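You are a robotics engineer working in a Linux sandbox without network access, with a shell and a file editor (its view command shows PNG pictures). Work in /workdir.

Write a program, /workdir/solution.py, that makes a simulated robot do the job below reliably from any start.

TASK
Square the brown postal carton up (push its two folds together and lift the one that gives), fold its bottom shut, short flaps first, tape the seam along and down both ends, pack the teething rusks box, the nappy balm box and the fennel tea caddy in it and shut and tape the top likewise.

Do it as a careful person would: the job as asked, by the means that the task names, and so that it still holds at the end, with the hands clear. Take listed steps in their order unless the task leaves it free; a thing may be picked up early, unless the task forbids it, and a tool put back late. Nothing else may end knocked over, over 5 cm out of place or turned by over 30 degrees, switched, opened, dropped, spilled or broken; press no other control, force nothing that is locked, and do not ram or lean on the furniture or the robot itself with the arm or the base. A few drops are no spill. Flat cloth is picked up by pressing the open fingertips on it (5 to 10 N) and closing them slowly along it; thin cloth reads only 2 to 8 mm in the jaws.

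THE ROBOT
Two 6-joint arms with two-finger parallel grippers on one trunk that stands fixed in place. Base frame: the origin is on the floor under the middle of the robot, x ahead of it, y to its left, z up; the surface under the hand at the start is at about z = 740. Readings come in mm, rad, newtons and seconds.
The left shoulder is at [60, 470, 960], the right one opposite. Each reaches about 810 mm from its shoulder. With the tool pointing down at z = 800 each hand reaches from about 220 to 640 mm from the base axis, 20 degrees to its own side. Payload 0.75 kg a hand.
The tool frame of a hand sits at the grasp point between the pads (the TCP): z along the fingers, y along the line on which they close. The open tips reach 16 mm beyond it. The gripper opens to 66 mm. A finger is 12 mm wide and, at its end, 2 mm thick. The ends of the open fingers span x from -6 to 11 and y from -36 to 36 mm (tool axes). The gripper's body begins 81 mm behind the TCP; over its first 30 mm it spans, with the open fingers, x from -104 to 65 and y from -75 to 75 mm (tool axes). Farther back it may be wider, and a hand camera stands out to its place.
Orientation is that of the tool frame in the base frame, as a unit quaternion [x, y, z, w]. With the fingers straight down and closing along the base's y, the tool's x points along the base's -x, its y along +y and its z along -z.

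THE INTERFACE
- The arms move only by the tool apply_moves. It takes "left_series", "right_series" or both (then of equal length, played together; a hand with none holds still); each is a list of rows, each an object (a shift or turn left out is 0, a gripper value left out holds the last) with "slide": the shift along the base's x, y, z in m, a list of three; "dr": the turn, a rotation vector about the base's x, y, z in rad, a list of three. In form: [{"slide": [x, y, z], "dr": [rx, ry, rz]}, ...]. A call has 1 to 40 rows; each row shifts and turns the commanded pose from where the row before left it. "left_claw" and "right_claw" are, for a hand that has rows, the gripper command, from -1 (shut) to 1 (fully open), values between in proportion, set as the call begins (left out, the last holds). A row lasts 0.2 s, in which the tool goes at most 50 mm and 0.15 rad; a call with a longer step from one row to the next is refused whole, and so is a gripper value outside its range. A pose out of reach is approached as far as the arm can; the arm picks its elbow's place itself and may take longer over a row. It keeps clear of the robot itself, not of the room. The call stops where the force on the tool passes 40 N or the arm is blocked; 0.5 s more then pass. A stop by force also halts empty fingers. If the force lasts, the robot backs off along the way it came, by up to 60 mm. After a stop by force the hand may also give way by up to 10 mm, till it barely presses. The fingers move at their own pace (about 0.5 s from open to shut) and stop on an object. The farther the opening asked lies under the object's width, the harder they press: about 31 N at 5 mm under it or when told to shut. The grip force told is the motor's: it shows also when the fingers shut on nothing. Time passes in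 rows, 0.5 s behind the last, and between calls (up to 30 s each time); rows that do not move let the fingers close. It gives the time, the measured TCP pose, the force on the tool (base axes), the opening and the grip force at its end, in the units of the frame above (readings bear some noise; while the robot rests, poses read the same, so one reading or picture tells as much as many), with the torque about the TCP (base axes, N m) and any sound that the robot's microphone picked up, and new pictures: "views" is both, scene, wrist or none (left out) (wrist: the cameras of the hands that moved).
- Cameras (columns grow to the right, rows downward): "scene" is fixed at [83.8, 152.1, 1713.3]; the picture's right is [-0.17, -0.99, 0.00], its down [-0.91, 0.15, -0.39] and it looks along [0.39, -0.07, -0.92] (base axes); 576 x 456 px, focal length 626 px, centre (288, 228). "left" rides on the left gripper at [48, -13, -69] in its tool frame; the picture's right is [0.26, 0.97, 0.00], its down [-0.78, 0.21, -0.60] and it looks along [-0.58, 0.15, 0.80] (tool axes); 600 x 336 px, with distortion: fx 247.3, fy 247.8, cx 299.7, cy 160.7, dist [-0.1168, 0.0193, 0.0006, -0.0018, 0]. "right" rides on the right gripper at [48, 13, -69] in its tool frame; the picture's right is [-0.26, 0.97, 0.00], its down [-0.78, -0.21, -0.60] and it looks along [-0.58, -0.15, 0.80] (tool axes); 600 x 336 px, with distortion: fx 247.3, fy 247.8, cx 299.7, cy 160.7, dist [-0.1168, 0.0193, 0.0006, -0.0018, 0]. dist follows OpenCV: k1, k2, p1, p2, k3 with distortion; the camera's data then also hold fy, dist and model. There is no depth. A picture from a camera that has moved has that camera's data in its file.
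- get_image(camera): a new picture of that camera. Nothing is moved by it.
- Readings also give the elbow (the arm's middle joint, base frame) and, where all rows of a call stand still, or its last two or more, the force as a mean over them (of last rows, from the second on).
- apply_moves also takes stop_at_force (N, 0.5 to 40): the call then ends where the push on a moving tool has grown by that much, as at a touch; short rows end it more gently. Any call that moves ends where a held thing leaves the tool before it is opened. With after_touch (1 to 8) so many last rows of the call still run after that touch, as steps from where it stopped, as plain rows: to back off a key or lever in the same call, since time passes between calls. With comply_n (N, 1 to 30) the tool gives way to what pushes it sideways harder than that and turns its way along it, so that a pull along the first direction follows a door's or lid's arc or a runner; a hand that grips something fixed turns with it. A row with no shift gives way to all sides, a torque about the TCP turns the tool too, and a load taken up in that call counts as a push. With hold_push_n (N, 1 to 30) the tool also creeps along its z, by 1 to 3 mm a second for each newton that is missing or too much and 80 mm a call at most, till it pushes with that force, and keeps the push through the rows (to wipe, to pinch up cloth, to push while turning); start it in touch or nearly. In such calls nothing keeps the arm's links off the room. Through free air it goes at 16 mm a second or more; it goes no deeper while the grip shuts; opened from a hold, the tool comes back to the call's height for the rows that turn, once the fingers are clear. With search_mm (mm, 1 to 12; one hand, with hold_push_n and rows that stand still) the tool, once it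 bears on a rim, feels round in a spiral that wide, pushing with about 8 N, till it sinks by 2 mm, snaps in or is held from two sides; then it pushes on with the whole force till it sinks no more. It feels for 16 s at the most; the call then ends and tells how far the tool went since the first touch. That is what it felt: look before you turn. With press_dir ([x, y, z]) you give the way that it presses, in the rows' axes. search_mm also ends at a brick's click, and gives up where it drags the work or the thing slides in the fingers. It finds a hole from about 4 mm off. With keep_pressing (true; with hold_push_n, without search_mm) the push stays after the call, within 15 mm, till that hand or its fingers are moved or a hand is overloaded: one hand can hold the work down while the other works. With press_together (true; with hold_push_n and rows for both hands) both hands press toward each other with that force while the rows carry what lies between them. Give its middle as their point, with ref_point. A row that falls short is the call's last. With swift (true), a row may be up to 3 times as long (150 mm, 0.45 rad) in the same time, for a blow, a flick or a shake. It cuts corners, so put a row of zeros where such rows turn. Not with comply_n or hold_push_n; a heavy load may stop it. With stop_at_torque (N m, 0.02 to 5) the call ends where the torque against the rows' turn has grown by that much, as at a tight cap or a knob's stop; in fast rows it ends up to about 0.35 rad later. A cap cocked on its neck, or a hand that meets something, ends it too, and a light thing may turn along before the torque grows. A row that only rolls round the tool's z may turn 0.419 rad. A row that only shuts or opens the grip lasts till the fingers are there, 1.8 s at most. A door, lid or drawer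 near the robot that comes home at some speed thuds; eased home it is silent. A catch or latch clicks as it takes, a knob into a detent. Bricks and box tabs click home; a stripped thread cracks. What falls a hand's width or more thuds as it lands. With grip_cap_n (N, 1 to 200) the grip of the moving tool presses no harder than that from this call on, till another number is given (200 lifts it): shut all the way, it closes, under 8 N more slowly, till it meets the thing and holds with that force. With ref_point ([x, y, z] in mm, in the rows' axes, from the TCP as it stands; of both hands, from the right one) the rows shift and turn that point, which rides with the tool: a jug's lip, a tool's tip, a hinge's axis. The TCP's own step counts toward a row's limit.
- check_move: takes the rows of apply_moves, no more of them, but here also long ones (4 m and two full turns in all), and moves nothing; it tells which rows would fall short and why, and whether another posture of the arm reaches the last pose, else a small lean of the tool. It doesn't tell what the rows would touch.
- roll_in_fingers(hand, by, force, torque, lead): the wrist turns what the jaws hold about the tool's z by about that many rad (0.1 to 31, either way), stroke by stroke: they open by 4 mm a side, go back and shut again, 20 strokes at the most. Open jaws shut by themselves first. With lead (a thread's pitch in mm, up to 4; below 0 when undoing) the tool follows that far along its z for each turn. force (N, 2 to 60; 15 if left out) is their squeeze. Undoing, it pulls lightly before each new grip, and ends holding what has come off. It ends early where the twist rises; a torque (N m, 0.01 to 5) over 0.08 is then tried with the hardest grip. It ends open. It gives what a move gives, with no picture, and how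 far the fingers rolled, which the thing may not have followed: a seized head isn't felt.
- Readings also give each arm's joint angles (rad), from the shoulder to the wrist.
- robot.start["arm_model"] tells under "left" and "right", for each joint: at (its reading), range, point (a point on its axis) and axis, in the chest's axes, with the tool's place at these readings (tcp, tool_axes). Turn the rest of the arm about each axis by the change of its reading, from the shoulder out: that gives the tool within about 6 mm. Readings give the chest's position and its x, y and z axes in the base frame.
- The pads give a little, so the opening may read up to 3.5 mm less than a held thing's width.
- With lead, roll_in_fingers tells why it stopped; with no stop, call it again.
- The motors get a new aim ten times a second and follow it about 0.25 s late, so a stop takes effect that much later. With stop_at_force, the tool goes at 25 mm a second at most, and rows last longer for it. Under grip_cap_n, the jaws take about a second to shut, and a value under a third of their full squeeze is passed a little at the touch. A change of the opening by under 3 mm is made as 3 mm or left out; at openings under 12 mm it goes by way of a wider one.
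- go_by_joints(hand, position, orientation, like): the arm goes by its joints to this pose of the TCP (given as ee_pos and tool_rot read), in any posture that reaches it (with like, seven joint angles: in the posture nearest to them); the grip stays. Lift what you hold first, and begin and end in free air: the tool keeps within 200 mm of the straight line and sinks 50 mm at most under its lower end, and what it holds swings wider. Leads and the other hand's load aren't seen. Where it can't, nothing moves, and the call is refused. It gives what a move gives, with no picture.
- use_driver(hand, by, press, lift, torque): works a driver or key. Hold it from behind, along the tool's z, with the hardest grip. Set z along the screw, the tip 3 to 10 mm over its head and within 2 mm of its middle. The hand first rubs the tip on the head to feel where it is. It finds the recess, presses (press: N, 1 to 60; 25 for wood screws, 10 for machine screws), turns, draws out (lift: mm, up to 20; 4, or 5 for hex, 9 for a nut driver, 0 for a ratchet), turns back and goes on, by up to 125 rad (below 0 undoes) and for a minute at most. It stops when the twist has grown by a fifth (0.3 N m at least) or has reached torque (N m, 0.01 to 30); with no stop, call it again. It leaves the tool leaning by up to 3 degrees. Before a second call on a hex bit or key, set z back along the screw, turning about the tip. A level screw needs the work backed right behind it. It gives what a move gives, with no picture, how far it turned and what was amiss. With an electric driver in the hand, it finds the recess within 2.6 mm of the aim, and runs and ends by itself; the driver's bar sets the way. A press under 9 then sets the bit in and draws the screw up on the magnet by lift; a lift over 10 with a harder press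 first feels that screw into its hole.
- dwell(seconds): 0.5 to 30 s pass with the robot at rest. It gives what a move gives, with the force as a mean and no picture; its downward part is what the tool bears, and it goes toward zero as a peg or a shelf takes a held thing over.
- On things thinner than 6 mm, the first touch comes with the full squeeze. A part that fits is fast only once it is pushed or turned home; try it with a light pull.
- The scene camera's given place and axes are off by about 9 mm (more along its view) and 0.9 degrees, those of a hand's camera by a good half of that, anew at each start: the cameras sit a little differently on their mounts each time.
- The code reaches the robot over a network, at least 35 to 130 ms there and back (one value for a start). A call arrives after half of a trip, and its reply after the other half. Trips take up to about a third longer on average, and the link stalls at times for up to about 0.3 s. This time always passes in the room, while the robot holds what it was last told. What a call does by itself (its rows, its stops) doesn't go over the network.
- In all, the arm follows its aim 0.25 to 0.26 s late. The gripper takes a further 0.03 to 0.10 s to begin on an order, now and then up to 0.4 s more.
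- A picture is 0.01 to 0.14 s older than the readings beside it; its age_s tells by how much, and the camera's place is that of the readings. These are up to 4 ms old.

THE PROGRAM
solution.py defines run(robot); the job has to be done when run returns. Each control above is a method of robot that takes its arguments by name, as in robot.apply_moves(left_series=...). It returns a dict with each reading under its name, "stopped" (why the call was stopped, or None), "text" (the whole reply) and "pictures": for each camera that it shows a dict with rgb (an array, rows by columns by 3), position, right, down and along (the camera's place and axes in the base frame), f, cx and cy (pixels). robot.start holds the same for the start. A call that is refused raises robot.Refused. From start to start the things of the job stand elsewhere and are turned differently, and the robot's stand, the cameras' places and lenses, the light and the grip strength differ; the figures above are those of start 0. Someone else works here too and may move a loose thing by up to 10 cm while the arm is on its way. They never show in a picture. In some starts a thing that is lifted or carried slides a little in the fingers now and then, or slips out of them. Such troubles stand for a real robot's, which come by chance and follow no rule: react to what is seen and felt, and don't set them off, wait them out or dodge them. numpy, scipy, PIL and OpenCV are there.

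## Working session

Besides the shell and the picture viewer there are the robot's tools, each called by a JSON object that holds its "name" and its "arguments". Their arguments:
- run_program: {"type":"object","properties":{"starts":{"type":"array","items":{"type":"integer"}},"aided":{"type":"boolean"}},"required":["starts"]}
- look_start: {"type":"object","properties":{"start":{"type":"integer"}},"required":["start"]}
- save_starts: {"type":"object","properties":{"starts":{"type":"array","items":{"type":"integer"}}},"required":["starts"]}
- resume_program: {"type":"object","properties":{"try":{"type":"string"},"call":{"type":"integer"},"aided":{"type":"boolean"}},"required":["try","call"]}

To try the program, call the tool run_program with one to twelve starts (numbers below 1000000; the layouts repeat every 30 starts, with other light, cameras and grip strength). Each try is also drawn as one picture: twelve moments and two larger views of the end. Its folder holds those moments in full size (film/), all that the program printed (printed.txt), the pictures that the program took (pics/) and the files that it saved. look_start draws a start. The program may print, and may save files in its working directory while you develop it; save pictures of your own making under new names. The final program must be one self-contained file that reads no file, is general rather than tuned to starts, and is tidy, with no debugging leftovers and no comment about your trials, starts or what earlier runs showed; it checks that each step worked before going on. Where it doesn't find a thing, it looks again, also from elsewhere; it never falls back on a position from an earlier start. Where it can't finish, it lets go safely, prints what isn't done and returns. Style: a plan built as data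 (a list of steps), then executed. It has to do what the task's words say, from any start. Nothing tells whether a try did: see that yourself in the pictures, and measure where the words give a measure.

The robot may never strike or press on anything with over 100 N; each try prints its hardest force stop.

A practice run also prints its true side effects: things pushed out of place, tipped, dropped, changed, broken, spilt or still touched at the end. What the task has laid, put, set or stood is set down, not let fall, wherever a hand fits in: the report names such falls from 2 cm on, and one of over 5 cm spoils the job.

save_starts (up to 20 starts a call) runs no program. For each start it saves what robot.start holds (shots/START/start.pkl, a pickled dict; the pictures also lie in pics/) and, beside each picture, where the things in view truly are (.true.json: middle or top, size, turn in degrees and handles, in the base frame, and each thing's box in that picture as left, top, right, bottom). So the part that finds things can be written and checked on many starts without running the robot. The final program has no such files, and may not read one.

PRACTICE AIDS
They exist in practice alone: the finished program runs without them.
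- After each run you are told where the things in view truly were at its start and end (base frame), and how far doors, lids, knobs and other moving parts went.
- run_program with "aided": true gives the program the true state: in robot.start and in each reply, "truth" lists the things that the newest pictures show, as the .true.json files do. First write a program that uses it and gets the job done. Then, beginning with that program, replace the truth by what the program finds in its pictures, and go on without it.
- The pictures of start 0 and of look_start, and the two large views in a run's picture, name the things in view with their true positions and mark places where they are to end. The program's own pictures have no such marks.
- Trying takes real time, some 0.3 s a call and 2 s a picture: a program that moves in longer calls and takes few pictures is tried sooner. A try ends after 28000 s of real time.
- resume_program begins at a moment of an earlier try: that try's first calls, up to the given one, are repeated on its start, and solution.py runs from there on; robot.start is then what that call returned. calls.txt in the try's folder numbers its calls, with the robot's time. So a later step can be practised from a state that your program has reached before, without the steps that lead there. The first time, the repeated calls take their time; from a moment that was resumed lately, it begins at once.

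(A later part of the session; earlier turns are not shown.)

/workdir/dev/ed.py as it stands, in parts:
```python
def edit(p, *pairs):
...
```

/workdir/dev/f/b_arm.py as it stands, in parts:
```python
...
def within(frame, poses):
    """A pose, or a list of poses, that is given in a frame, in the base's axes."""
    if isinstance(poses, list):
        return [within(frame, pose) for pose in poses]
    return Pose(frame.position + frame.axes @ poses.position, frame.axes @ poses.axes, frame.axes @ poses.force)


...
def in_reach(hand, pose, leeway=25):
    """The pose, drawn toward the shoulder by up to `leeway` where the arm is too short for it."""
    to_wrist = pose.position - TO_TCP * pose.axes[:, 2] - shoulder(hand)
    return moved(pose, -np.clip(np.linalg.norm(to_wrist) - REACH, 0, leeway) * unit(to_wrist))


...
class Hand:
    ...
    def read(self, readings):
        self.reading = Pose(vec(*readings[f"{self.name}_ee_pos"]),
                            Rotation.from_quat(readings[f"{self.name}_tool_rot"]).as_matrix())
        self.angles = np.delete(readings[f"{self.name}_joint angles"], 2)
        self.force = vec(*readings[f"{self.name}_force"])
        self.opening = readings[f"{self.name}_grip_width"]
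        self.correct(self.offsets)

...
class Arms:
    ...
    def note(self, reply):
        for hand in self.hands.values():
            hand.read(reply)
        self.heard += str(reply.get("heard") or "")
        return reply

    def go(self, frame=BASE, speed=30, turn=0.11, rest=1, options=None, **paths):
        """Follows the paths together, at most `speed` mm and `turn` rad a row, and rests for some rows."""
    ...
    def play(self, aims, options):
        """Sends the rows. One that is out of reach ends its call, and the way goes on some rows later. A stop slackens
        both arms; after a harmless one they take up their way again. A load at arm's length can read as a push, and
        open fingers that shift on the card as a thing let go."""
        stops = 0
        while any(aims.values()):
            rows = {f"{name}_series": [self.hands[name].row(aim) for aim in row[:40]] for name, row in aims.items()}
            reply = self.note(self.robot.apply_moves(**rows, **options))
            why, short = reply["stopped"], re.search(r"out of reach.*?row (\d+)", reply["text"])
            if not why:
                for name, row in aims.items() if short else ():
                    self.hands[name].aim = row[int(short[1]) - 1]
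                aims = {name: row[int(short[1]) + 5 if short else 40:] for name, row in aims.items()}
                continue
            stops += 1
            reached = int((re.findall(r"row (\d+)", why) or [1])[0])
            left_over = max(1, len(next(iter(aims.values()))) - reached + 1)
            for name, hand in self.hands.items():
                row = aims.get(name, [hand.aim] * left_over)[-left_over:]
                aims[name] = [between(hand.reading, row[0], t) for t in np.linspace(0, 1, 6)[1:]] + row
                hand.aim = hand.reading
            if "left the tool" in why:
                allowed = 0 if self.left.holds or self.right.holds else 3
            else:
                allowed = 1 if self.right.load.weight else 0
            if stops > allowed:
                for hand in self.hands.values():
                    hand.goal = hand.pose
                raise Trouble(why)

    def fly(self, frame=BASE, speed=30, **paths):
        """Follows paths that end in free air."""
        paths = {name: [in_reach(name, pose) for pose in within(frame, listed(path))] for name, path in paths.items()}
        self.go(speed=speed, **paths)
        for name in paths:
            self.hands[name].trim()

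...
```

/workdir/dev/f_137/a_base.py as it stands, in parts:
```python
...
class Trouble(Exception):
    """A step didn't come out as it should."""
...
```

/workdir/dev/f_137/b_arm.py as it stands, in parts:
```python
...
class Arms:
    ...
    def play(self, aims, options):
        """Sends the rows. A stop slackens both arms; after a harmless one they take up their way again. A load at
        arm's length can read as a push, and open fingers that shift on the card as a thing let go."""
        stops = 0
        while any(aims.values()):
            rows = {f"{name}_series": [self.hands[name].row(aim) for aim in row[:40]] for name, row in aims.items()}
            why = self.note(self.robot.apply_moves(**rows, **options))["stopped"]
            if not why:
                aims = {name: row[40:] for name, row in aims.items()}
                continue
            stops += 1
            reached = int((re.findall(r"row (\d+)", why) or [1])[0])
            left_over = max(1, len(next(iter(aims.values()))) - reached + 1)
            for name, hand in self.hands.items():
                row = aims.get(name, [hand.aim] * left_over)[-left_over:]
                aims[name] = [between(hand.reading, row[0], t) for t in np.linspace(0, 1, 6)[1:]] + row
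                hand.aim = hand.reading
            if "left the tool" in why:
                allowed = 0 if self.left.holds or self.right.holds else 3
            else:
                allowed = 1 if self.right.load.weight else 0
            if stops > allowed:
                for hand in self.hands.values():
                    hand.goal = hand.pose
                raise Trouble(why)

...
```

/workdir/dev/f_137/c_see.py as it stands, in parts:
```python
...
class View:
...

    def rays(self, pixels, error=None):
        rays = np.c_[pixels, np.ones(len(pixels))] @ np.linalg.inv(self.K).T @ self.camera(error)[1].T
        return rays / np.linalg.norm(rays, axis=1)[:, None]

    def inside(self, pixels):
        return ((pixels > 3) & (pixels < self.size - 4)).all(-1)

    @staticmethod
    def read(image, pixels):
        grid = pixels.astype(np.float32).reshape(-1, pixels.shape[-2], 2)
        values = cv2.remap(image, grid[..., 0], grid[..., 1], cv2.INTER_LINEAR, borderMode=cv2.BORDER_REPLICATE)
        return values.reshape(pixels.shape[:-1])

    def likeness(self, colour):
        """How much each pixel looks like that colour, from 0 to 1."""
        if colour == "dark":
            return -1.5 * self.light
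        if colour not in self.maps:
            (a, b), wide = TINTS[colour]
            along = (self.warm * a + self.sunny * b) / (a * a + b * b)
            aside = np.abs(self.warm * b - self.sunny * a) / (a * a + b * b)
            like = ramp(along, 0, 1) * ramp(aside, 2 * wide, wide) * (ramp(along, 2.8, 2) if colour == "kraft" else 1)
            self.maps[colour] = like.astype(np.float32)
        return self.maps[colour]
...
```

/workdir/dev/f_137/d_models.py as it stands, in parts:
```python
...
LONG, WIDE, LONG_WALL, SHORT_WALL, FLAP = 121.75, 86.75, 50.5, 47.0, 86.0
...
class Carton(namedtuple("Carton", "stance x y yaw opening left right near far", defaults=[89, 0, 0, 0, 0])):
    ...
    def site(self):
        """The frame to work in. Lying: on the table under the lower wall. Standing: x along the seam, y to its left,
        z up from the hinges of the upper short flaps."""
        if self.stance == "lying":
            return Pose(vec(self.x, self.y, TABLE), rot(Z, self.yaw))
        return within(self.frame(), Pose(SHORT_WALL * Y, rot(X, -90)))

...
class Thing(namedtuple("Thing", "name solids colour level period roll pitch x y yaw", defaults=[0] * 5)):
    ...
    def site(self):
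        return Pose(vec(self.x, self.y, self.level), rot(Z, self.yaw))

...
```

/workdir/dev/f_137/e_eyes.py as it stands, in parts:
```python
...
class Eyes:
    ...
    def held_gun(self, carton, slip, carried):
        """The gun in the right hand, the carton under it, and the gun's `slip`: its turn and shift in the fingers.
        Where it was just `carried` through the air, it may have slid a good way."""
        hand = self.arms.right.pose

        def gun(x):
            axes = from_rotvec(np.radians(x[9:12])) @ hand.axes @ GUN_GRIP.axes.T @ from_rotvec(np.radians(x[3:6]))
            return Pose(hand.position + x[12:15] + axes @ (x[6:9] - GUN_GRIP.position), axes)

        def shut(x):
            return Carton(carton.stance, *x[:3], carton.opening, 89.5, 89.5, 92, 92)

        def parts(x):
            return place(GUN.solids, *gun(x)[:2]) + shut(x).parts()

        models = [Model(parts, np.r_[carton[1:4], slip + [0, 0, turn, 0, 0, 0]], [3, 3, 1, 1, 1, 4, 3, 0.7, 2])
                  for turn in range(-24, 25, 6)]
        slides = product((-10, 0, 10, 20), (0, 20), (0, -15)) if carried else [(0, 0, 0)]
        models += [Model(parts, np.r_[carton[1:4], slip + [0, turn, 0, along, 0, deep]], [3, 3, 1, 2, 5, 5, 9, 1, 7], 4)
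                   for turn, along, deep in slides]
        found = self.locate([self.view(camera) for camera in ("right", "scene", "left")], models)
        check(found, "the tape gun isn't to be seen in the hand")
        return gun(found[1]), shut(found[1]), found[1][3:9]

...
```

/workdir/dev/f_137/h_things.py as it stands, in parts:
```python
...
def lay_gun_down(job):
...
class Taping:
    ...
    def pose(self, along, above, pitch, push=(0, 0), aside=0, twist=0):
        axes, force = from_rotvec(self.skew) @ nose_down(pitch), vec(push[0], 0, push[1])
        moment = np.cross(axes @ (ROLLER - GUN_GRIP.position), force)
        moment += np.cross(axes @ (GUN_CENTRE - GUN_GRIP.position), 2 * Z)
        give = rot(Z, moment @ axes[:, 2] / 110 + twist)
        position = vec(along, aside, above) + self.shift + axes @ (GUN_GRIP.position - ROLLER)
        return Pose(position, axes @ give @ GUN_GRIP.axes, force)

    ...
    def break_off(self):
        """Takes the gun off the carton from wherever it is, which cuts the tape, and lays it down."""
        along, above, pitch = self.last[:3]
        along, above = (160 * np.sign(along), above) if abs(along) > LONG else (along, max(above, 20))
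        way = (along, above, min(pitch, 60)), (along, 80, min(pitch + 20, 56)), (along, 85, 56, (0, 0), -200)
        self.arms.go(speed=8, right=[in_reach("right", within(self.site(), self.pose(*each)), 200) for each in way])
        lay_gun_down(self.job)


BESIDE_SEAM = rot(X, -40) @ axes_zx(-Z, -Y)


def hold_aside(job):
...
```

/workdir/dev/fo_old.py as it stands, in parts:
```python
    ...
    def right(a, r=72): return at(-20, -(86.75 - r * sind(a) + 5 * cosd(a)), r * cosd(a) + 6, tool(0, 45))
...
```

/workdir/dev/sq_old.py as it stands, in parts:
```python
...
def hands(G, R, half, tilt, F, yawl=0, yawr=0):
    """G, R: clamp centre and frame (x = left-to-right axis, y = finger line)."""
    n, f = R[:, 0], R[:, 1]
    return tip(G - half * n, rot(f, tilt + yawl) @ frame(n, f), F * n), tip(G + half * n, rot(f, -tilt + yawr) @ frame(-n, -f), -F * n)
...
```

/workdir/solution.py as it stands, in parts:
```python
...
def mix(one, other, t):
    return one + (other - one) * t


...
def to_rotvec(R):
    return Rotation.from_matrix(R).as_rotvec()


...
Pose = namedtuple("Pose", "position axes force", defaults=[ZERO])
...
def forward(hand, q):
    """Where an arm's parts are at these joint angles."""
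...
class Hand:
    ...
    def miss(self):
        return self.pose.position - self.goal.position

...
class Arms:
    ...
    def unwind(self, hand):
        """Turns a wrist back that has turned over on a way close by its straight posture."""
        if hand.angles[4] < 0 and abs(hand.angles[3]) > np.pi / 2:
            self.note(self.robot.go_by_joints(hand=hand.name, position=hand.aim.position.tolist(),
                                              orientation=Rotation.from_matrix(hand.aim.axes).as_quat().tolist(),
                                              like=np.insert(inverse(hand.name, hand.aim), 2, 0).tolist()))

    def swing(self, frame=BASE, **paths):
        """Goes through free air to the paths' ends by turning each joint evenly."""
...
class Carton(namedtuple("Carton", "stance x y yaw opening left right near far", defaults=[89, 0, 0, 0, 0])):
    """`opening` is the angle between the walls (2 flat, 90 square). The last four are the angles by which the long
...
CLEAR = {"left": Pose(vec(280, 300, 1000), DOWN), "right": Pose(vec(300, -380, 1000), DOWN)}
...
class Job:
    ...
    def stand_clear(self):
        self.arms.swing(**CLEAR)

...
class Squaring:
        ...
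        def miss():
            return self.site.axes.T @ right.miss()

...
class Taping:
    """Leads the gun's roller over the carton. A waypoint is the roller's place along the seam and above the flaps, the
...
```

{"name": "run_program", "arguments": {"starts": [0], "aided": true}}

```text
start 0: the program ran to its end; ended at 101 s after 40 calls; force stops 0; side effects: none; picture: runs/141_start0/film.png
truly, at the start (base frame, mm): brown postal carton middle [447.0, 34.0, 742.0], turned -96.0 degrees; teething rusks box middle [491.0, 326.0, 779.0], turned -80.0 degrees; brown postal carton inside top [403.0, 39.0, 828.0], turned -96.0 degrees; nappy balm box middle [319.0, 297.0, 761.0], turned -76.0 degrees; fennel tea caddy middle [405.0, 312.0, 780.0], turned -80.0 degrees; brown postal carton back bottom flap middle [337.0, -125.0, 752.0], turned to 0.0 degrees (shut 90.0, open 0.0); brown postal carton front bottom flap middle [354.0, 44.0, 742.0], turned to 0.0 degrees (shut 90.0, open 0.0); brown postal carton back wall middle [430.0, -135.0, 752.0], turned to 178.0 degrees (shut 90.0, open 0.0); brown postal carton left bottom flap middle [361.0, 78.0, 749.0], turned to 0.0 degrees (shut 90.0, open 0.0); brown postal carton left wall middle [451.0, 69.0, 749.0], turned to 2.0 degrees (shut 90.0, open 0.0); brown postal carton back top flap middle [524.0, -144.0, 752.0], turned to 0.0 degrees (shut 90.0, open 0.0); brown postal carton front top flap middle [541.0, 25.0, 742.0], turned to 0.0 degrees (shut 90.0, open 0.0); brown postal carton left top flap middle [540.0, 61.0, 749.0], turned to 0.0 degrees (shut 90.0, open 0.0); cream goods tray middle [407.0, 312.0, 747.0], turned -80.0 degrees; red tape gun middle [412.0, -336.0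, 769.0], turned 5.0 degrees; postal carton leaflet middle [751.0, 47.0, 873.0], turned -89.0 degrees
truly, at the end (base frame, mm): brown postal carton middle [447.0, 34.0, 742.0], turned -96.0 degrees; teething rusks box middle [491.0, 326.0, 779.0], turned -80.0 degrees; brown postal carton inside top [403.0, 39.0, 828.0], turned -96.0 degrees; nappy balm box middle [319.0, 297.0, 761.0], turned -76.0 degrees; fennel tea caddy middle [405.0, 312.0, 780.0], turned -80.0 degrees; red tape gun middle [412.0, -336.0, 769.0], turned 5.0 degrees; cream goods tray middle [407.0, 312.0, 747.0], turned -80.0 degrees; brown postal carton right bottom flap middle [337.0, -161.0, 745.0], turned to -0.0 degrees (shut 90.0, open 0.0); brown postal carton left bottom flap middle [361.0, 78.0, 749.0], turned to 0.0 degrees (shut 90.0, open 0.0); brown postal carton right wall middle [427.0, -170.0, 745.0], turned to 2.0 degrees (shut 90.0, open 0.0); brown postal carton back bottom flap middle [337.0, -125.0, 752.0], turned to 0.0 degrees (shut 90.0, open 0.0); brown postal carton back wall middle [430.0, -135.0, 752.0], turned to 178.0 degrees (shut 90.0, open 0.0); brown postal carton front bottom flap middle [354.0, 44.0, 742.0], turned to 0.0 degrees (shut 90.0, open 0.0); brown postal carton left wall middle [451.0, 69.0, 749.0], turned to 2.0 degrees (shut 90.0, open 0.0); brown postal carton back top flap middle [524.0, -144.0, 752.0], turned to 0.0 degrees (shut 90.0, open 0.0); brown postal carton left top flap middle [540.0, 61.0, 749.0], turned to 0.0 degrees (shut 90.0, open 0.0)
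truly, parts that move: brown postal carton back bottom flap turns from 90 (shut) to 0 (open) degrees: 0 at the start, 0 to 0 on the way, 0 at the end; brown postal carton front bottom flap turns from 90 (shut) to 0 (open) degrees: 0 at the start, 0 to 0 on the way, 0 at the end; brown postal carton back wall turns from 90 (shut) to 0 (open) degrees: 178 at the start, 178 to 178 on the way, 178 at the end; brown postal carton left bottom flap turns from 90 (shut) to 0 (open) degrees: 0 at the start, 0 to 0 on the way, 0 at the end; brown postal carton left wall turns from 90 (shut) to 0 (open) degrees: 2 at the start, 2 to 2 on the way, 2 at the end; brown postal carton back top flap turns from 90 (shut) to 0 (open) degrees: 0 at the start, 0 to 0 on the way, 0 at the end; brown postal carton front top flap turns from 90 (shut) to 0 (open) degrees: 0 at the start, 0 to 0 on the way, 0 at the end; brown postal carton left top flap turns from 90 (shut) to 0 (open) degrees: 0 at the start, 0 to 0 on the way, 0 at the end
EXT m can: row 18 (row 18: the arm would meet the robot's body; short by 8.0 mm and 0.0 rad) [63.6, -213.2, 986.0]
TEXT m can: row 1 (row 1: joint 3 at its end (1 is at the shoulder); short by 47.0 mm and 0.0 rad) [63.5, -213.3, 985.9]
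TEXT m can: row 1 (row 1: joint 3 at its end (1 is at the shoulder); short by 49.0 mm and 0.0 rad) [63.5, -213.4, 985.7]
TEXT m can: row 1 (row 1: the arm would meet the robot's body; short by 38.0 mm and 0.017 rad) [63.5, -213.5, 985.6]
b [ 28. -22. 138.  91.  66.  33.] [-28. 139. -14.] 1.6
c [ 25. -16. 133.  90.  69.  32.] [-29. 139. -14.] 1.4
a [ 78. -10. 165. 163.  61. -57.] [-7.  8.  5.] 0.6
TEXT m can: row 9 (row 9: the arm would meet the robot's body; short by 18.0 mm and 0.0 rad) [59.8, -218.1, 992.1]
TEXT m can: row 1 (row 1: the arm would meet the robot's body; short by 47.0 mm and 0.0 rad) [59.8, -218.2, 992.0]
b [ 26. -23. 136.  88.  68.  37.] [-25. 134.  -1.] 0.8
c [ 23. -17. 131.  87.  71.  35.] [-25. 135.  -1.] 0.8
a [ 79. -10. 164. 164.  59. -57.] [-9. 11.  6.] 0.6
TEXT m can: row 15 (row 15: joint 4 at its end (1 is at the shoulder); short by 5.0 mm and 0.0 rad) [51.6, -144.9, 980.0]
TEXT m can: row 16 (row 16: the arm would meet the robot's body; short by 4.0 mm and 0.0 rad) [66.8, -215.9, 989.1]
TEXT m can: row 1 (row 1: the arm would meet the robot's body; short by 25.0 mm and 0.0 rad) [66.7, -216.0, 988.9]
TEXT m can: row 1 (row 1: the arm would meet the robot's body; short by 25.0 mm and 0.0 rad) [66.7, -216.1, 988.7]
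TEXT m can: row 1 (row 1: the arm would meet the robot's body; short by 24.0 mm and 0.0 rad) [66.7, -216.2, 988.6]
TEXT m can: row 1 (row 1: the arm would meet the robot's body; short by 23.0 mm and 0.0 rad) [66.7, -216.3, 988.4]
TEXT m can: row 1 (row 1: the arm would meet the robot's body; short by 23.0 mm and 0.0 rad) [66.7, -216.4, 988.3]
b [ 26. -23. 137.  88.  69.  36.] [-32. 131.  -5.] 0.8
c [ 23. -18. 132.  87.  72.  35.] [-31. 131.  -4.] 0.9
g [ 46.  -3. 128. 116.  41.  23.] [-6. 44. -5.] 0.4
0 [ 47. -10. 138. 121.  43.  18.] [-5. 12.  7.] 1.2
-40 [ 55. -15. 142. 129.  37.  13.] [-4. 12.  8.] 1.0
-80 [ 65. -19. 146. 143.  32.   3.] [-5. 12.  8.] 1.1
-110 [ 73. -21. 147. 158.  28.  -8.] [-4. 11.  8.] 1.0
-130 [ 79. -22. 148. 171.  27. -18.] [-5. 11.  8.] 1.0
TEXT m can: row 6 (row 6: joint 4 at its end (1 is at the shoulder); short by 8.0 mm and 0.017 rad) [115.5, -92.0, 1077.2]
h [-25. -67. 155.  80. 109.  58.] [-2. 10. -1.] 1.3
i [ 23. -17. 119.  -0.  79.  23.] [-1. 11. -2.] 1.5
```

```bash
cd /workdir; python3 - <<'EOF'
import glob,re,numpy as np,collections
n=0;big=collections.defaultdict(list)
for f in sorted(glob.glob('runs/1[12]*/moves.txt')+glob.glob('runs/13*/moves.txt')):
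    n+=1
    for l in open(f):
        m=re.match(r'(\d+) (\w) \[(.*?)\] e\[(.*?)\] (\S+)',l)
        e=np.array(m[4].split(),float)
        if np.linalg.norm(e)>24: big[f.split('/')[1]].append((int(m[1]),m[2],int(np.linalg.norm(e))))
print(n,len(big))
for k,v in big.items(): print(k,len(v),v[:6])
EOF
grep -l "joints" runs/12[5-9]*/log.txt runs/13*/log.txt | wc -l; grep -h "!! joints" runs/12[89]*/log.txt runs/13[0-2]*/log.txt | awk '{print $3}' | sort | uniq -c; grep -H "!! joints" runs/12[89]*/log.txt runs/13[0-2]*/log.txt | cut -c6-130 | head -40
```

```text
63 12
112_start158 47 [(178, 'r', 61), (180, 'r', 43), (182, 'r', 51), (183, 'r', 47), (184, 'r', 43), (185, 'r', 37)]
113_start158 4 [(405, 'r', 136), (406, 'r', 122), (407, 'r', 45), (408, 'r', 40)]
118_start158 3 [(216, 'r', 98), (217, 'r', 28), (218, 'r', 26)]
120_start158 3 [(214, 'r', 97), (215, 'r', 26), (216, 'r', 25)]
122_start166 1 [(663, 'r', 25)]
123_start183 1 [(285, 'r', 29)]
126_start158 1 [(273, 'r', 52)]
128_start186 11 [(177, 'r', 26), (181, 'r', 31), (185, 'r', 24), (362, 'r', 71), (366, 'r', 108), (370, 'r', 141)]
134_start57 2 [(620, 'r', 25), (624, 'r', 27)]
135_start57 17 [(210, 'r', 159), (213, 'r', 88), (216, 'r', 198), (219, 'r', 133), (222, 'r', 223), (225, 'r', 391)]
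136_start57 6 [(356, 'r', 35), (357, 'r', 35), (368, 'r', 34), (369, 'r', 35), (380, 'r', 35), (381, 'r', 36)]
137_start57 11 [(618, 'r', 202), (619, 'r', 201), (878, 'r', 30), (884, 'r', 219), (885, 'r', 214), (1021, 'r', 28)]
28
     46 right
128_start178/log.txt:!! joints right [320 -201 985] [45 -16 135 -2 15 47] [52 -18 137 -40 18 86]
128_start179/log.txt:!! joints right [320 -202 986] [45 -17 135 -2 15 47] [52 -18 137 -40 18 85]
128_start183/log.txt:!! joints right [329 -204 982] [39 -14 133 28 19 16] [46 -17 135 -5 15 51]
128_start183/log.txt:!! joints right [94 -117 1052] [82 -28 153 173 26 -57] [83 -28 153 175 27 -60]
128_start183/log.txt:!! joints right [94 -117 1052] [83 -28 153 175 27 -59] [83 -28 153 175 27 -60]
128_start184/log.txt:!! joints right [321 -202 987] [45 -16 135 -2 15 46] [52 -18 136 -39 18 84]
128_start186/log.txt:!! joints right [319 -204 984] [44 -17 136 -1 14 45] [52 -18 137 -40 17 85]
128_start186/log.txt:!! joints right [113 -99 1094] [80 -29 144 173 16 -40] [82 -29 144 178 16 -45]
128_start186/log.txt:!! joints right [60 -100 1050] [81 -29 144 176 18 -45] [101 -21 151 215 39 -89]
128_start186/log.txt:!! joints right [39 -99 1004] [82 -28 146 176 21 -46] [108 -10 154 215 54 -89]
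128_start186/log.txt:!! joints right [21 -100 970] [82 -27 147 176 23 -47] [113 1 154 218 66 -89]
128_start186/log.txt:!! joints right [12 -101 938] [83 -26 148 176 26 -49] [116 12 154 219 76 -92]
128_start186/log.txt:!! joints right [12 -102 938] [82 -26 149 176 25 -46] [117 12 154 220 76 -93]
128_start186/log.txt:!! joints right [12 -100 938] [82 -26 148 176 24 -47] [117 13 153 220 76 -94]
128_start186/log.txt:!! joints right [11 -100 938] [82 -26 148 176 25 -46] [117 13 153 220 76 -95]
128_start186/log.txt:!! joints right [58 -296 1115] [78 -44 154 142 17 -3] [214 -70 154 98 -133 44]
128_start188/log.txt:!! joints right [319 -203 984] [45 -16 136 -3 15 47] [52 -18 137 -40 18 86]
128_start189/log.txt:!! joints right [320 -203 983] [44 -16 136 0 14 44] [51 -18 137 -40 17 85]
128_start190/log.txt:!! joints right [329 -209 979] [38 -15 134 31 19 12] [45 -17 136 -2 15 47]
128_start191/log.txt:!! joints right [319 -205 985] [44 -17 136 0 15 44] [51 -18 137 -39 17 84]
128_start192/log.txt:!! joints right [318 -209 985] [44 -17 136 1 15 43] [51 -19 138 -38 17 83]
129_start158/log.txt:!! joints right [367 -432 772] [2 15 140 45 13 -73] [-1 15 145 86 13 -118]
129_start158/log.txt:!! joints right [368 -430 774] [3 15 139 37 13 -65] [0 14 143 71 12 -101]
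129_start158/log.txt:!! joints right [371 -429 772] [3 15 139 38 14 -66] [0 15 143 71 12 -102]
129_start158/log.txt:!! joints right [366 -432 775] [2 15 140 44 13 -73] [-1 14 145 84 13 -116]
131_start158/log.txt:!! joints right [375 -424 772] [3 16 139 40 13 -68] [1 15 143 80 12 -109]
132_start193/log.txt:!! joints right [320 -206 984] [44 -17 136 1 15 43] [51 -18 138 -39 17 84]
132_start194/log.txt:!! joints right [329 -198 983] [39 -14 133 27 19 17] [46 -16 134 -7 16 53]
132_start195/log.txt:!! joints right [353 9 978] [59 56 16 0 110 58] [59 55 16 0 110 58]
132_start195/log.txt:!! joints right [353 9 978] [59 56 16 0 110 58] [59 55 16 0 110 58]
132_start195/log.txt:!! joints right [322 -201 986] [44 -16 135 1 15 43] [51 -17 136 -38 17 83]
132_start195/log.txt:!! joints right [92 -117 1049] [83 -27 154 175 30 -60] [84 -27 154 177 31 -62]
132_start195/log.txt:!! joints right [92 -117 1049] [83 -26 154 175 32 -60] [84 -27 154 177 31 -62]
132_start195/log.txt:!! joints right [90 -126 974] [82 -12 161 173 50 -61] [83 -11 161 175 51 -63]
132_start195/log.txt:!! joints right [90 -126 974] [82 -12 161 175 50 -61] [83 -11 161 175 51 -63]
132_start195/log.txt:!! joints right [89 -131 956] [82 -6 163 175 59 -63] [83 -6 163 176 59 -65]
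132_start195/log.txt:!! joints right [94 -130 956] [81 -4 163 176 62 -70] [82 -4 163 176 62 -72]
132_start196/log.txt:!! joints right [331 -195 979] [39 -13 133 30 18 14] [46 -15 134 -6 14 51]
132_start197/log.txt:!! joints right [319 -208 985] [44 -17 136 2 15 42] [51 -19 138 -37 17 82]
132_start198/log.txt:!! joints right [320 -208 985] [43 -17 136 2 15 41] [51 -19 138 -37 17 82]
```

```bash
cd /workdir; cp dev/f_137/b_arm.py dev/f/b_arm.py; python3 - <<'EOF'
exec(open('dev/ed.py').read())
edit('b_arm.py', '''            why = self.note(self.robot.apply_moves(**rows, **options))["stopped"]
            if not why:
''', '''            reply = self.note(self.robot.apply_moves(**rows, **options))
            why = reply["stopped"]
            if not why:
                if "out of reach" in reply["text"]:
                    self.check_lag([self.hands[name] for name in aims])
''', '''    def fly(self, frame''', '''    @staticmethod
    def check_lag(hands):
        """A row that is out of reach ends its call, and the hands stay behind their aims by the rows left out."""
        if max(np.linalg.norm(hand.aim.position - hand.reading.position) for hand in hands) > 40:
            for hand in hands:
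                hand.aim, hand.goal = hand.reading, hand.pose
            raise Trouble("the way leads out of reach")

    def fly(self, frame''')
edit('e_eyes.py', '''for camera in ("right", "scene", "left")], models)''', '''for camera in ("right", "scene", "left")], models, least=0.35)''')
edit('h_things.py', ('''        along, above, pitch = self.last[:3]
''', '''        lay_gun_down(self.job)
'''), '''        along, above, pitch = self.last[:3]
        if pitch < 40:
            way = (-150, above, 30), (-157, 6, 38), (-165, 60, 45)
        else:
            along, above = (160, above) if along > LONG else (max(along, -110), max(above, 20))
            way = (along, above, min(pitch, 60)), (along, 80, 56)
        for waypoint in (*way, (max(along, -100), 85, 58, (0, 0), -200)):
            with suppress(Trouble):
                self.arms.go(speed=8, rest=0, right=in_reach("right", within(self.site(), self.pose(*waypoint)), 200))
''')
EOF
sed -n '/def break_off/,/^BESIDE/p' dev/f/h_things.py; awk 'length>120{print FILENAME": "FNR}' dev/f/*.py; grep -n "^LONG\|LONG, " dev/f/d_models.py | head -3
```

```text
    def break_off(self):
        """Takes the gun off the carton from wherever it is, which cuts the tape, and lays it down."""
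        along, above, pitch = self.last[:3]
        if pitch < 40:
            way = (-150, above, 30), (-157, 6, 38), (-165, 60, 45)
        else:
            along, above = (160, above) if along > LONG else (max(along, -110), max(above, 20))
            way = (along, above, min(pitch, 60)), (along, 80, 56)
        for waypoint in (*way, (max(along, -100), 85, 58, (0, 0), -200)):
            with suppress(Trouble):
                self.arms.go(speed=8, rest=0, right=in_reach("right", within(self.site(), self.pose(*waypoint)), 200))
        lay_gun_down(self.job)


BESIDE_SEAM = rot(X, -40) @ axes_zx(-Z, -Y)
13:LONG, WIDE, LONG_WALL, SHORT_WALL, FLAP = 121.75, 86.75, 50.5, 47.0, 86.0
14:LONG_PANELS = (block((-120, 120), (-LONG_WALL, LONG_WALL), (0, 3.5), "kraft"),
```

```bash
cd /workdir; dev/B final; cat >> solution.py <<'EOF'


def run(robot):
    np.set_printoptions(precision=0, suppress=True, linewidth=200)
    job = Job(robot); arms = job.arms
    job.stand_clear()
    job.carton = Carton('upright', 370, -80, 13, 88, 90, 90, 90, 90)
    t = Taping(job)
    P = lambda *w: within(t.site(), t.pose(*w))
    def show(s): print(s, np.degrees(arms.right.angles), arms.right.miss(), '%.1f' % np.degrees(np.linalg.norm(to_rotvec(arms.right.pose.axes @ arms.right.goal.axes.T))))
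    arms.swing(right=P(40, 30, 66))
    arms.go(speed=20, right=[P(-126, 11, 66), P(-132, 18, 40), P(-143, 8, 28)]); show('a')
    try: arms.go(speed=8, right=[P(-160, -11, 28), P(-175, 20, 28), P(-190, 30, 28, (0, 0), -200), P(-100, 85, 60, (0, 0), -200)])
    except Trouble as x: print(x)
    arms.go(speed=8, right=P(-100, 85, 60, (0, 0), -200)); show('b')
    arms.swing(right=CLEAR['right']); arms.swing(right=CLEAR['right']); show('c')
    for q4 in (120, -130):
        q = np.radians([5, 5, 135, q4, -25, -q4 + 20]); q0 = np.radians([5, 5, 135, q4, 15, -q4 + 20])
        arms.swing(right=Pose(*forward('right', np.radians([5, 5, 135, 0, 30, 20]))[:2]))
        arms.fly(right=[Pose(*forward('right', mix(np.radians([5, 5, 135, 0, 30, 20]), q0, s))[:2]) for s in np.linspace(0, 1, 20)] + [Pose(*forward('right', mix(q0, q, s))[:2]) for s in np.linspace(0, 1, 8)]); show('flipped')
        arms.unwind(arms.right); show('unwound')
        arms.swing(right=CLEAR['right']); show('d')
        arms.swing(right=CLEAR['right']); show('e')
EOF
python3 - <<'EOF'
import glob
exec(''.join(open(f).read() + '\n' for f in sorted(glob.glob('/workdir/dev/f/*.py'))))
for q in ([5,5,135,0,30,20],[5,5,135,120,15,-100],[5,5,135,120,-25,-100],[5,5,135,-130,-25,150]): print(forward('right',np.radians(q)).position.round())
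EOF
```

```text
[ 372. -443.  827.]
[ 477. -389.  893.]
[ 427. -511.  858.]
[ 406. -375.  850.]
```

```bash
cd /workdir; sed -i 's/\[5, 5, 135,/[5, -12, 135,/g' solution.py; grep -c "5, -12, 135" solution.py
```

```text
3
```

{"name": "run_program", "arguments": {"starts": [0], "aided": true}}

```text
start 0: the program ran to its end; ended at 63 s after 17 calls; force stops 0; side effects: none; picture: runs/142_start0/film.png
truly, at the start (base frame, mm): brown postal carton middle [447.0, 34.0, 742.0], turned -96.0 degrees; teething rusks box middle [491.0, 326.0, 779.0], turned -80.0 degrees; brown postal carton inside top [403.0, 39.0, 828.0], turned -96.0 degrees; nappy balm box middle [319.0, 297.0, 761.0], turned -76.0 degrees; fennel tea caddy middle [405.0, 312.0, 780.0], turned -80.0 degrees; brown postal carton back bottom flap middle [337.0, -125.0, 752.0], turned to 0.0 degrees (shut 90.0, open 0.0); brown postal carton front bottom flap middle [354.0, 44.0, 742.0], turned to 0.0 degrees (shut 90.0, open 0.0); brown postal carton back wall middle [430.0, -135.0, 752.0], turned to 178.0 degrees (shut 90.0, open 0.0); brown postal carton left bottom flap middle [361.0, 78.0, 749.0], turned to 0.0 degrees (shut 90.0, open 0.0); brown postal carton left wall middle [451.0, 69.0, 749.0], turned to 2.0 degrees (shut 90.0, open 0.0); brown postal carton back top flap middle [524.0, -144.0, 752.0], turned to 0.0 degrees (shut 90.0, open 0.0); brown postal carton front top flap middle [541.0, 25.0, 742.0], turned to 0.0 degrees (shut 90.0, open 0.0); brown postal carton left top flap middle [540.0, 61.0, 749.0], turned to 0.0 degrees (shut 90.0, open 0.0); cream goods tray middle [407.0, 312.0, 747.0], turned -80.0 degrees; red tape gun middle [412.0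, -336.0, 769.0], turned 5.0 degrees; postal carton leaflet middle [751.0, 47.0, 873.0], turned -89.0 degrees
truly, at the end (base frame, mm): brown postal carton middle [447.0, 34.0, 742.0], turned -96.0 degrees; teething rusks box middle [491.0, 326.0, 779.0], turned -80.0 degrees; brown postal carton inside top [403.0, 39.0, 828.0], turned -96.0 degrees; nappy balm box middle [319.0, 297.0, 761.0], turned -76.0 degrees; fennel tea caddy middle [405.0, 312.0, 780.0], turned -80.0 degrees; red tape gun middle [412.0, -336.0, 769.0], turned 5.0 degrees; cream goods tray middle [407.0, 312.0, 747.0], turned -80.0 degrees; brown postal carton right bottom flap middle [337.0, -161.0, 745.0], turned to -0.0 degrees (shut 90.0, open 0.0); brown postal carton left bottom flap middle [361.0, 78.0, 749.0], turned to 0.0 degrees (shut 90.0, open 0.0); brown postal carton right wall middle [427.0, -170.0, 745.0], turned to 2.0 degrees (shut 90.0, open 0.0); brown postal carton back bottom flap middle [337.0, -125.0, 752.0], turned to 0.0 degrees (shut 90.0, open 0.0); brown postal carton front bottom flap middle [354.0, 44.0, 742.0], turned to 0.0 degrees (shut 90.0, open 0.0); brown postal carton back wall middle [430.0, -135.0, 752.0], turned to 178.0 degrees (shut 90.0, open 0.0); brown postal carton left wall middle [451.0, 69.0, 749.0], turned to 2.0 degrees (shut 90.0, open 0.0); brown postal carton back top flap middle [524.0, -144.0, 752.0], turned to 0.0 degrees (shut 90.0, open 0.0); brown postal carton left top flap middle [540.0, 61.0, 749.0], turned to 0.0 degrees (shut 90.0, open 0.0)
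truly, parts that move: brown postal carton back bottom flap turns from 90 (shut) to 0 (open) degrees: 0 at the start, 0 to 0 on the way, 0 at the end; brown postal carton front bottom flap turns from 90 (shut) to 0 (open) degrees: 0 at the start, 0 to 0 on the way, 0 at the end; brown postal carton back wall turns from 90 (shut) to 0 (open) degrees: 178 at the start, 178 to 178 on the way, 178 at the end; brown postal carton left bottom flap turns from 90 (shut) to 0 (open) degrees: 0 at the start, 0 to 0 on the way, 0 at the end; brown postal carton left wall turns from 90 (shut) to 0 (open) degrees: 2 at the start, 2 to 2 on the way, 2 at the end; brown postal carton back top flap turns from 90 (shut) to 0 (open) degrees: 0 at the start, 0 to 0 on the way, 0 at the end; brown postal carton front top flap turns from 90 (shut) to 0 (open) degrees: 0 at the start, 0 to 0 on the way, 0 at the end; brown postal carton left top flap turns from 90 (shut) to 0 (open) degrees: 0 at the start, 0 to 0 on the way, 0 at the end
a [ 75.  -8. 166. 160.  64. -56.] [-0.  1.  1.] 0.4
the way leads out of reach
b [-10. -21. 135.  74. 101.  32.] [-0. -1.  0.] 0.5
c [ 21. -18. 120.   0.  78.  20.] [-0.  1.  1.] 0.5
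flipped [   5.  -12.  135.  120.  -25. -100.] [-2. -1. -5.] 0.7
unwound [  5. -12. 136. -59.  24.  80.] [-3. -1. -6.] 1.0
d [ 21. -18. 120.  -0.  78.  21.] [ 1. -0.  1.] 0.1
e [ 21. -18. 120.  -0.  78.  21.] [1. 0. 1.] 0.3
flipped [   5.  -12.  135. -130.  -25.  150.] [-1. -2. -3.] 0.4
unwound [  5. -12. 136.  49.  25. -29.] [-5. -3. -8.] 1.4
d [ 20. -18. 120.   0.  78.  20.] [-0. -1.  0.] 0.0
e [ 21. -18. 120.  -0.  78.  21.] [-1. -0.  1.] 0.2
```

```bash
cd /workdir; cp -r dev/f dev/f_143; dev/B dump=0; cat dev/fe.py | head -40
```

```text
import glob,re,pickle,sys,numpy as np
for d in sorted(sum([glob.glob('/workdir/runs/%s_start*'%a) for a in sys.argv[1:]],[])):
    L=open(d+'/log.txt').read().split('=====')
    out=[]
    for s in L:
        if 'tape_seam' not in s[:30]: continue
        far=[l for l in s.split('\n') if ' T [135 -46' in l]; near=[l for l in s.split('\n') if ' T [-135 -11' in l]; top=[l for l in s.split('\n') if ' T [18 11' in l]
        up=[l for l in s.split('\n') if ' T [135 -6 ' in l]; down=[l for l in s.split('\n') if re.search(r' T \[-135 -\d\d 28\] \([\d.]+, -1',l)]
        g=lambda l,k: re.search(' '+k+r'(-?[\d.]+)',l).group(1) if l else '-'
        out.append('far%d w%s up%d w%s top p%s w%s near%d dn%d w%s'%(len(far),g(far and far[-1],'w'),len(up),g(up and up[-1],'w'),g(top and top[0],'p'),g(top and top[0],'w'),len(near),len(down),g(down and down[-1],'w')))
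    gf=[]
    try:
        with open(d+'/cases.pkl','rb') as f:
            while not gf:
                c=pickle.load(f)
                if c['kind']=='held': gf.append(c['readings']['right_grasp_force'])
    except Exception as e: pass
    print(d.split('/')[-1],gf,' | '.join(out))
```

{"name": "run_program", "arguments": {"starts": [57,183,195,197,184,179,213,194,186,178,190,196], "aided": true}}

```text
start 57: the program ran to its end; ended at 1200 s after 630 calls; force stops 0; side effects: none; picture: runs/143_start57/film.png
truly, at the start (base frame, mm): brown postal carton middle [410.0, 45.0, 742.0], turned -90.0 degrees; teething rusks box middle [520.0, 290.0, 779.0], turned -90.0 degrees; brown postal carton inside top [365.0, 45.0, 828.0], turned -90.0 degrees; nappy balm box middle [345.0, 290.0, 761.0], turned -86.0 degrees; fennel tea caddy middle [433.0, 290.0, 780.0], turned -90.0 degrees; brown postal carton front bottom flap middle [316.0, 45.0, 742.0], turned to 0.0 degrees (shut 90.0, open 0.0); brown postal carton left bottom flap middle [320.0, 80.0, 749.0], turned to 0.0 degrees (shut 90.0, open 0.0); brown postal carton left wall middle [410.0, 80.0, 749.0], turned to 2.0 degrees (shut 90.0, open 0.0); brown postal carton back bottom flap middle [316.0, -125.0, 752.0], turned to 0.0 degrees (shut 90.0, open 0.0); brown postal carton back wall middle [410.0, -125.0, 752.0], turned to 178.0 degrees (shut 90.0, open 0.0); brown postal carton front top flap middle [504.0, 45.0, 742.0], turned to 0.0 degrees (shut 90.0, open 0.0); brown postal carton left top flap middle [500.0, 80.0, 749.0], turned to 0.0 degrees (shut 90.0, open 0.0); brown postal carton back top flap middle [504.0, -125.0, 752.0], turned to 0.0 degrees (shut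 90.0, open 0.0); cream goods tray middle [435.0, 290.0, 747.0], turned -90.0 degrees; red tape gun middle [435.0, -385.0, 769.0], turned 10.0 degrees
truly, at the end (base frame, mm): brown postal carton middle [367.0, 15.0, 792.0], turned 13.0 degrees; red tape gun middle [442.0, -384.0, 769.0], turned 10.0 degrees; cream goods tray middle [435.0, 290.0, 747.0], turned -90.0 degrees; brown postal carton back wall middle [412.0, -152.0, 792.0], turned to 92.3 degrees (shut 90.0, open 0.0); brown postal carton back top flap middle [402.0, -110.0, 843.0], turned to 89.9 degrees (shut 90.0, open 0.0); brown postal carton left top flap middle [312.0, -84.0, 839.0], turned to 90.0 degrees (shut 90.0, open 0.0); brown postal carton left wall middle [271.0, -96.0, 792.0], turned to 87.7 degrees (shut 90.0, open 0.0); brown postal carton front top flap middle [376.0, -27.0, 843.0], turned to 90.3 degrees (shut 90.0, open 0.0); brown postal carton right top flap middle [467.0, -53.0, 836.0], turned to 94.5 degrees (shut 90.0, open 0.0); brown postal carton right wall middle [508.0, -42.0, 792.0], turned to 87.7 degrees (shut 90.0, open 0.0)
truly, parts that move: brown postal carton front bottom flap turns from 90 (shut) to 0 (open) degrees: 0 at the start, -32.6 to 90.4 on the way, 90 at the end; brown postal carton left bottom flap turns from 90 (shut) to 0 (open) degrees: 0 at the start, 0 to 157.8 on the way, 89.8 at the end; brown postal carton left wall turns from 90 (shut) to 0 (open) degrees: 2 at the start, 2 to 131.4 on the way, 87.7 at the end; brown postal carton back bottom flap turns from 90 (shut) to 0 (open) degrees: 0 at the start, -32.1 to 90.5 on the way, 90 at the end; brown postal carton back wall turns from 90 (shut) to 0 (open) degrees: 178 at the start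, 48.6 to 178 on the way, 92.3 at the end; brown postal carton front top flap turns from 90 (shut) to 0 (open) degrees: 0 at the start, -55.5 to 90.3 on the way, 90.3 at the end; brown postal carton left top flap turns from 90 (shut) to 0 (open) degrees: 0 at the start, 0 to 94.5 on the way, 90 at the end; brown postal carton back top flap turns from 90 (shut) to 0 (open) degrees: 0 at the start, -49.3 to 90.4 on the way, 89.9 at the end
The carton is packed and taped.

start 183: the program ran to its end; ended at 1158 s after 613 calls; force stops 0; side effects: none; picture: runs/143_start183/film.png
truly, at the start (base frame, mm): brown postal carton middle [441.0, 16.0, 742.0], turned -91.0 degrees; teething rusks box middle [494.0, 307.0, 779.0], turned -87.0 degrees; brown postal carton inside top [397.0, 17.0, 828.0], turned -91.0 degrees; nappy balm box middle [319.0, 299.0, 761.0], turned -83.0 degrees; fennel tea caddy middle [407.0, 303.0, 780.0], turned -87.0 degrees; brown postal carton back bottom flap middle [345.0, -152.0, 752.0], turned to 0.0 degrees (shut 90.0, open 0.0); brown postal carton front bottom flap middle [348.0, 17.0, 742.0], turned to 0.0 degrees (shut 90.0, open 0.0); brown postal carton back wall middle [439.0, -154.0, 752.0], turned to 178.0 degrees (shut 90.0, open 0.0); brown postal carton left bottom flap middle [352.0, 53.0, 749.0], turned to 0.0 degrees (shut 90.0, open 0.0); brown postal carton left wall middle [442.0, 51.0, 749.0], turned to 2.0 degrees (shut 90.0, open 0.0); brown postal carton back top flap middle [533.0, -155.0, 752.0], turned to 0.0 degrees (shut 90.0, open 0.0); cream goods tray middle [409.0, 303.0, 747.0], turned -87.0 degrees; brown postal carton front top flap middle [535.0, 15.0, 742.0], turned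 to 0.0 degrees (shut 90.0, open 0.0); brown postal carton left top flap middle [532.0, 50.0, 749.0], turned to 0.0 degrees (shut 90.0, open 0.0); red tape gun middle [459.0, -416.0, 769.0], turned 31.0 degrees
truly, at the end (base frame, mm): brown postal carton middle [367.0, 16.0, 792.0], turned 12.0 degrees; cream goods tray middle [409.0, 303.0, 747.0], turned -87.0 degrees; red tape gun middle [469.0, -411.0, 769.0], turned 30.0 degrees; brown postal carton back wall middle [408.0, -153.0, 792.0], turned to 92.3 degrees (shut 90.0, open 0.0); brown postal carton back top flap middle [399.0, -111.0, 843.0], turned to 89.9 degrees (shut 90.0, open 0.0); brown postal carton left top flap middle [310.0, -83.0, 839.0], turned to 90.0 degrees (shut 90.0, open 0.0); brown postal carton left wall middle [268.0, -93.0, 792.0], turned to 87.7 degrees (shut 90.0, open 0.0); brown postal carton front top flap middle [375.0, -27.0, 843.0], turned to 90.3 degrees (shut 90.0, open 0.0); brown postal carton right top flap middle [465.0, -54.0, 835.0], turned to 95.0 degrees (shut 90.0, open 0.0); brown postal carton right wall middle [507.0, -44.0, 792.0], turned to 87.7 degrees (shut 90.0, open 0.0)
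truly, parts that move: brown postal carton back bottom flap turns from 90 (shut) to 0 (open) degrees: 0 at the start, -31.6 to 90.4 on the way, 90 at the end; brown postal carton front bottom flap turns from 90 (shut) to 0 (open) degrees: 0 at the start, -30 to 90.4 on the way, 90 at the end; brown postal carton back wall turns from 90 (shut) to 0 (open) degrees: 178 at the start, 48.4 to 178 on the way, 92.3 at the end; brown postal carton left bottom flap turns from 90 (shut) to 0 (open) degrees: 0 at the start, -2.9 to 157.8 on the way, 89.8 at the end; brown postal carton left wall turns from 90 (shut) to 0 (open) degrees: 2 at the start, 2 to 131.6 on the way, 87.7 at the end; brown postal carton back top flap turns from 90 (shut) to 0 (open) degrees: 0 at the start, -51.5 to 90.4 on the way, 89.9 at the end; brown postal carton front top flap turns from 90 (shut) to 0 (open) degrees: 0 at the start, -49.6 to 90.3 on the way, 90.3 at the end; brown postal carton left top flap turns from 90 (shut) to 0 (open) degrees: 0 at the start, -0.3 to 92.5 on the way, 90 at the end
The carton is packed and taped.

start 195: the program ran to its end; ended at 1241 s after 647 calls; force stops 0; side effects: none; picture: runs/143_start195/film.png
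truly, at the start (base frame, mm): brown postal carton middle [384.0, 46.0, 742.0], turned -107.0 degrees; teething rusks box middle [507.0, 283.0, 779.0], turned -93.0 degrees; brown postal carton inside top [341.0, 59.0, 828.0], turned -107.0 degrees; nappy balm box middle [332.0, 292.0, 761.0], turned -89.0 degrees; fennel tea caddy middle [420.0, 288.0, 780.0], turned -93.0 degrees; brown postal carton left wall middle [394.0, 80.0, 749.0], turned to 2.0 degrees (shut 90.0, open 0.0); brown postal carton back wall middle [334.0, -116.0, 752.0], turned to 178.0 degrees (shut 90.0, open 0.0); brown postal carton front bottom flap middle [294.0, 74.0, 742.0], turned to 0.0 degrees (shut 90.0, open 0.0); brown postal carton left bottom flap middle [308.0, 106.0, 749.0], turned to 0.0 degrees (shut 90.0, open 0.0); brown postal carton front top flap middle [473.0, 18.0, 742.0], turned to 0.0 degrees (shut 90.0, open 0.0); brown postal carton left top flap middle [480.0, 53.0, 749.0], turned to 0.0 degrees (shut 90.0, open 0.0); brown postal carton back bottom flap middle [244.0, -89.0, 752.0], turned to 0.0 degrees (shut 90.0, open 0.0); brown postal carton back top flap middle [423.0, -144.0, 752.0], turned to 0.0 degrees (shut 90.0, open 0.0); cream goods tray middle [422.0, 287.0, 747.0], turned -93.0 degrees; postal carton leaflet middle [762.0, -12.0, 873.0], turned -100.0 degrees; red tape gun middle [403.0, -384.0, 769.0], turned 1.0 degrees
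truly, at the end (base frame, mm): brown postal carton middle [369.0, 15.0, 792.0], turned 13.0 degrees; red tape gun middle [416.0, -381.0, 769.0], turned 2.0 degrees; cream goods tray middle [422.0, 287.0, 747.0], turned -93.0 degrees; brown postal carton back wall middle [414.0, -152.0, 792.0], turned to 92.1 degrees (shut 90.0, open 0.0); brown postal carton back top flap middle [404.0, -110.0, 843.0], turned to 89.9 degrees (shut 90.0, open 0.0); brown postal carton left top flap middle [315.0, -85.0, 839.0], turned to 90.0 degrees (shut 90.0, open 0.0); brown postal carton left wall middle [273.0, -96.0, 792.0], turned to 87.9 degrees (shut 90.0, open 0.0); brown postal carton front top flap middle [379.0, -27.0, 843.0], turned to 90.3 degrees (shut 90.0, open 0.0); brown postal carton right top flap middle [469.0, -52.0, 836.0], turned to 94.3 degrees (shut 90.0, open 0.0); brown postal carton right wall middle [510.0, -41.0, 792.0], turned to 87.9 degrees (shut 90.0, open 0.0)
truly, parts that move: brown postal carton left wall turns from 90 (shut) to 0 (open) degrees: 2 at the start, 2 to 131.3 on the way, 87.9 at the end; brown postal carton back wall turns from 90 (shut) to 0 (open) degrees: 178 at the start, 48.7 to 178 on the way, 92.1 at the end; brown postal carton front bottom flap turns from 90 (shut) to 0 (open) degrees: 0 at the start, -31.6 to 90.4 on the way, 90 at the end; brown postal carton left bottom flap turns from 90 (shut) to 0 (open) degrees: 0 at the start, -1.3 to 158.6 on the way, 89.8 at the end; brown postal carton front top flap turns from 90 (shut) to 0 (open) degrees: 0 at the start, -57.5 to 90.3 on the way, 90.3 at the end; brown postal carton left top flap turns from 90 (shut) to 0 (open) degrees: 0 at the start, -0.7 to 92.4 on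 the way, 90 at the end; brown postal carton back bottom flap turns from 90 (shut) to 0 (open) degrees: 0 at the start, -32.4 to 90.5 on the way, 90.1 at the end; brown postal carton back top flap turns from 90 (shut) to 0 (open) degrees: 0 at the start, -51.3 to 90.4 on the way, 89.9 at the end
The carton is packed and taped.

start 197: the program ran to its end; ended at 1192 s after 622 calls; force stops 0; side effects: none; picture: runs/143_start197/film.png
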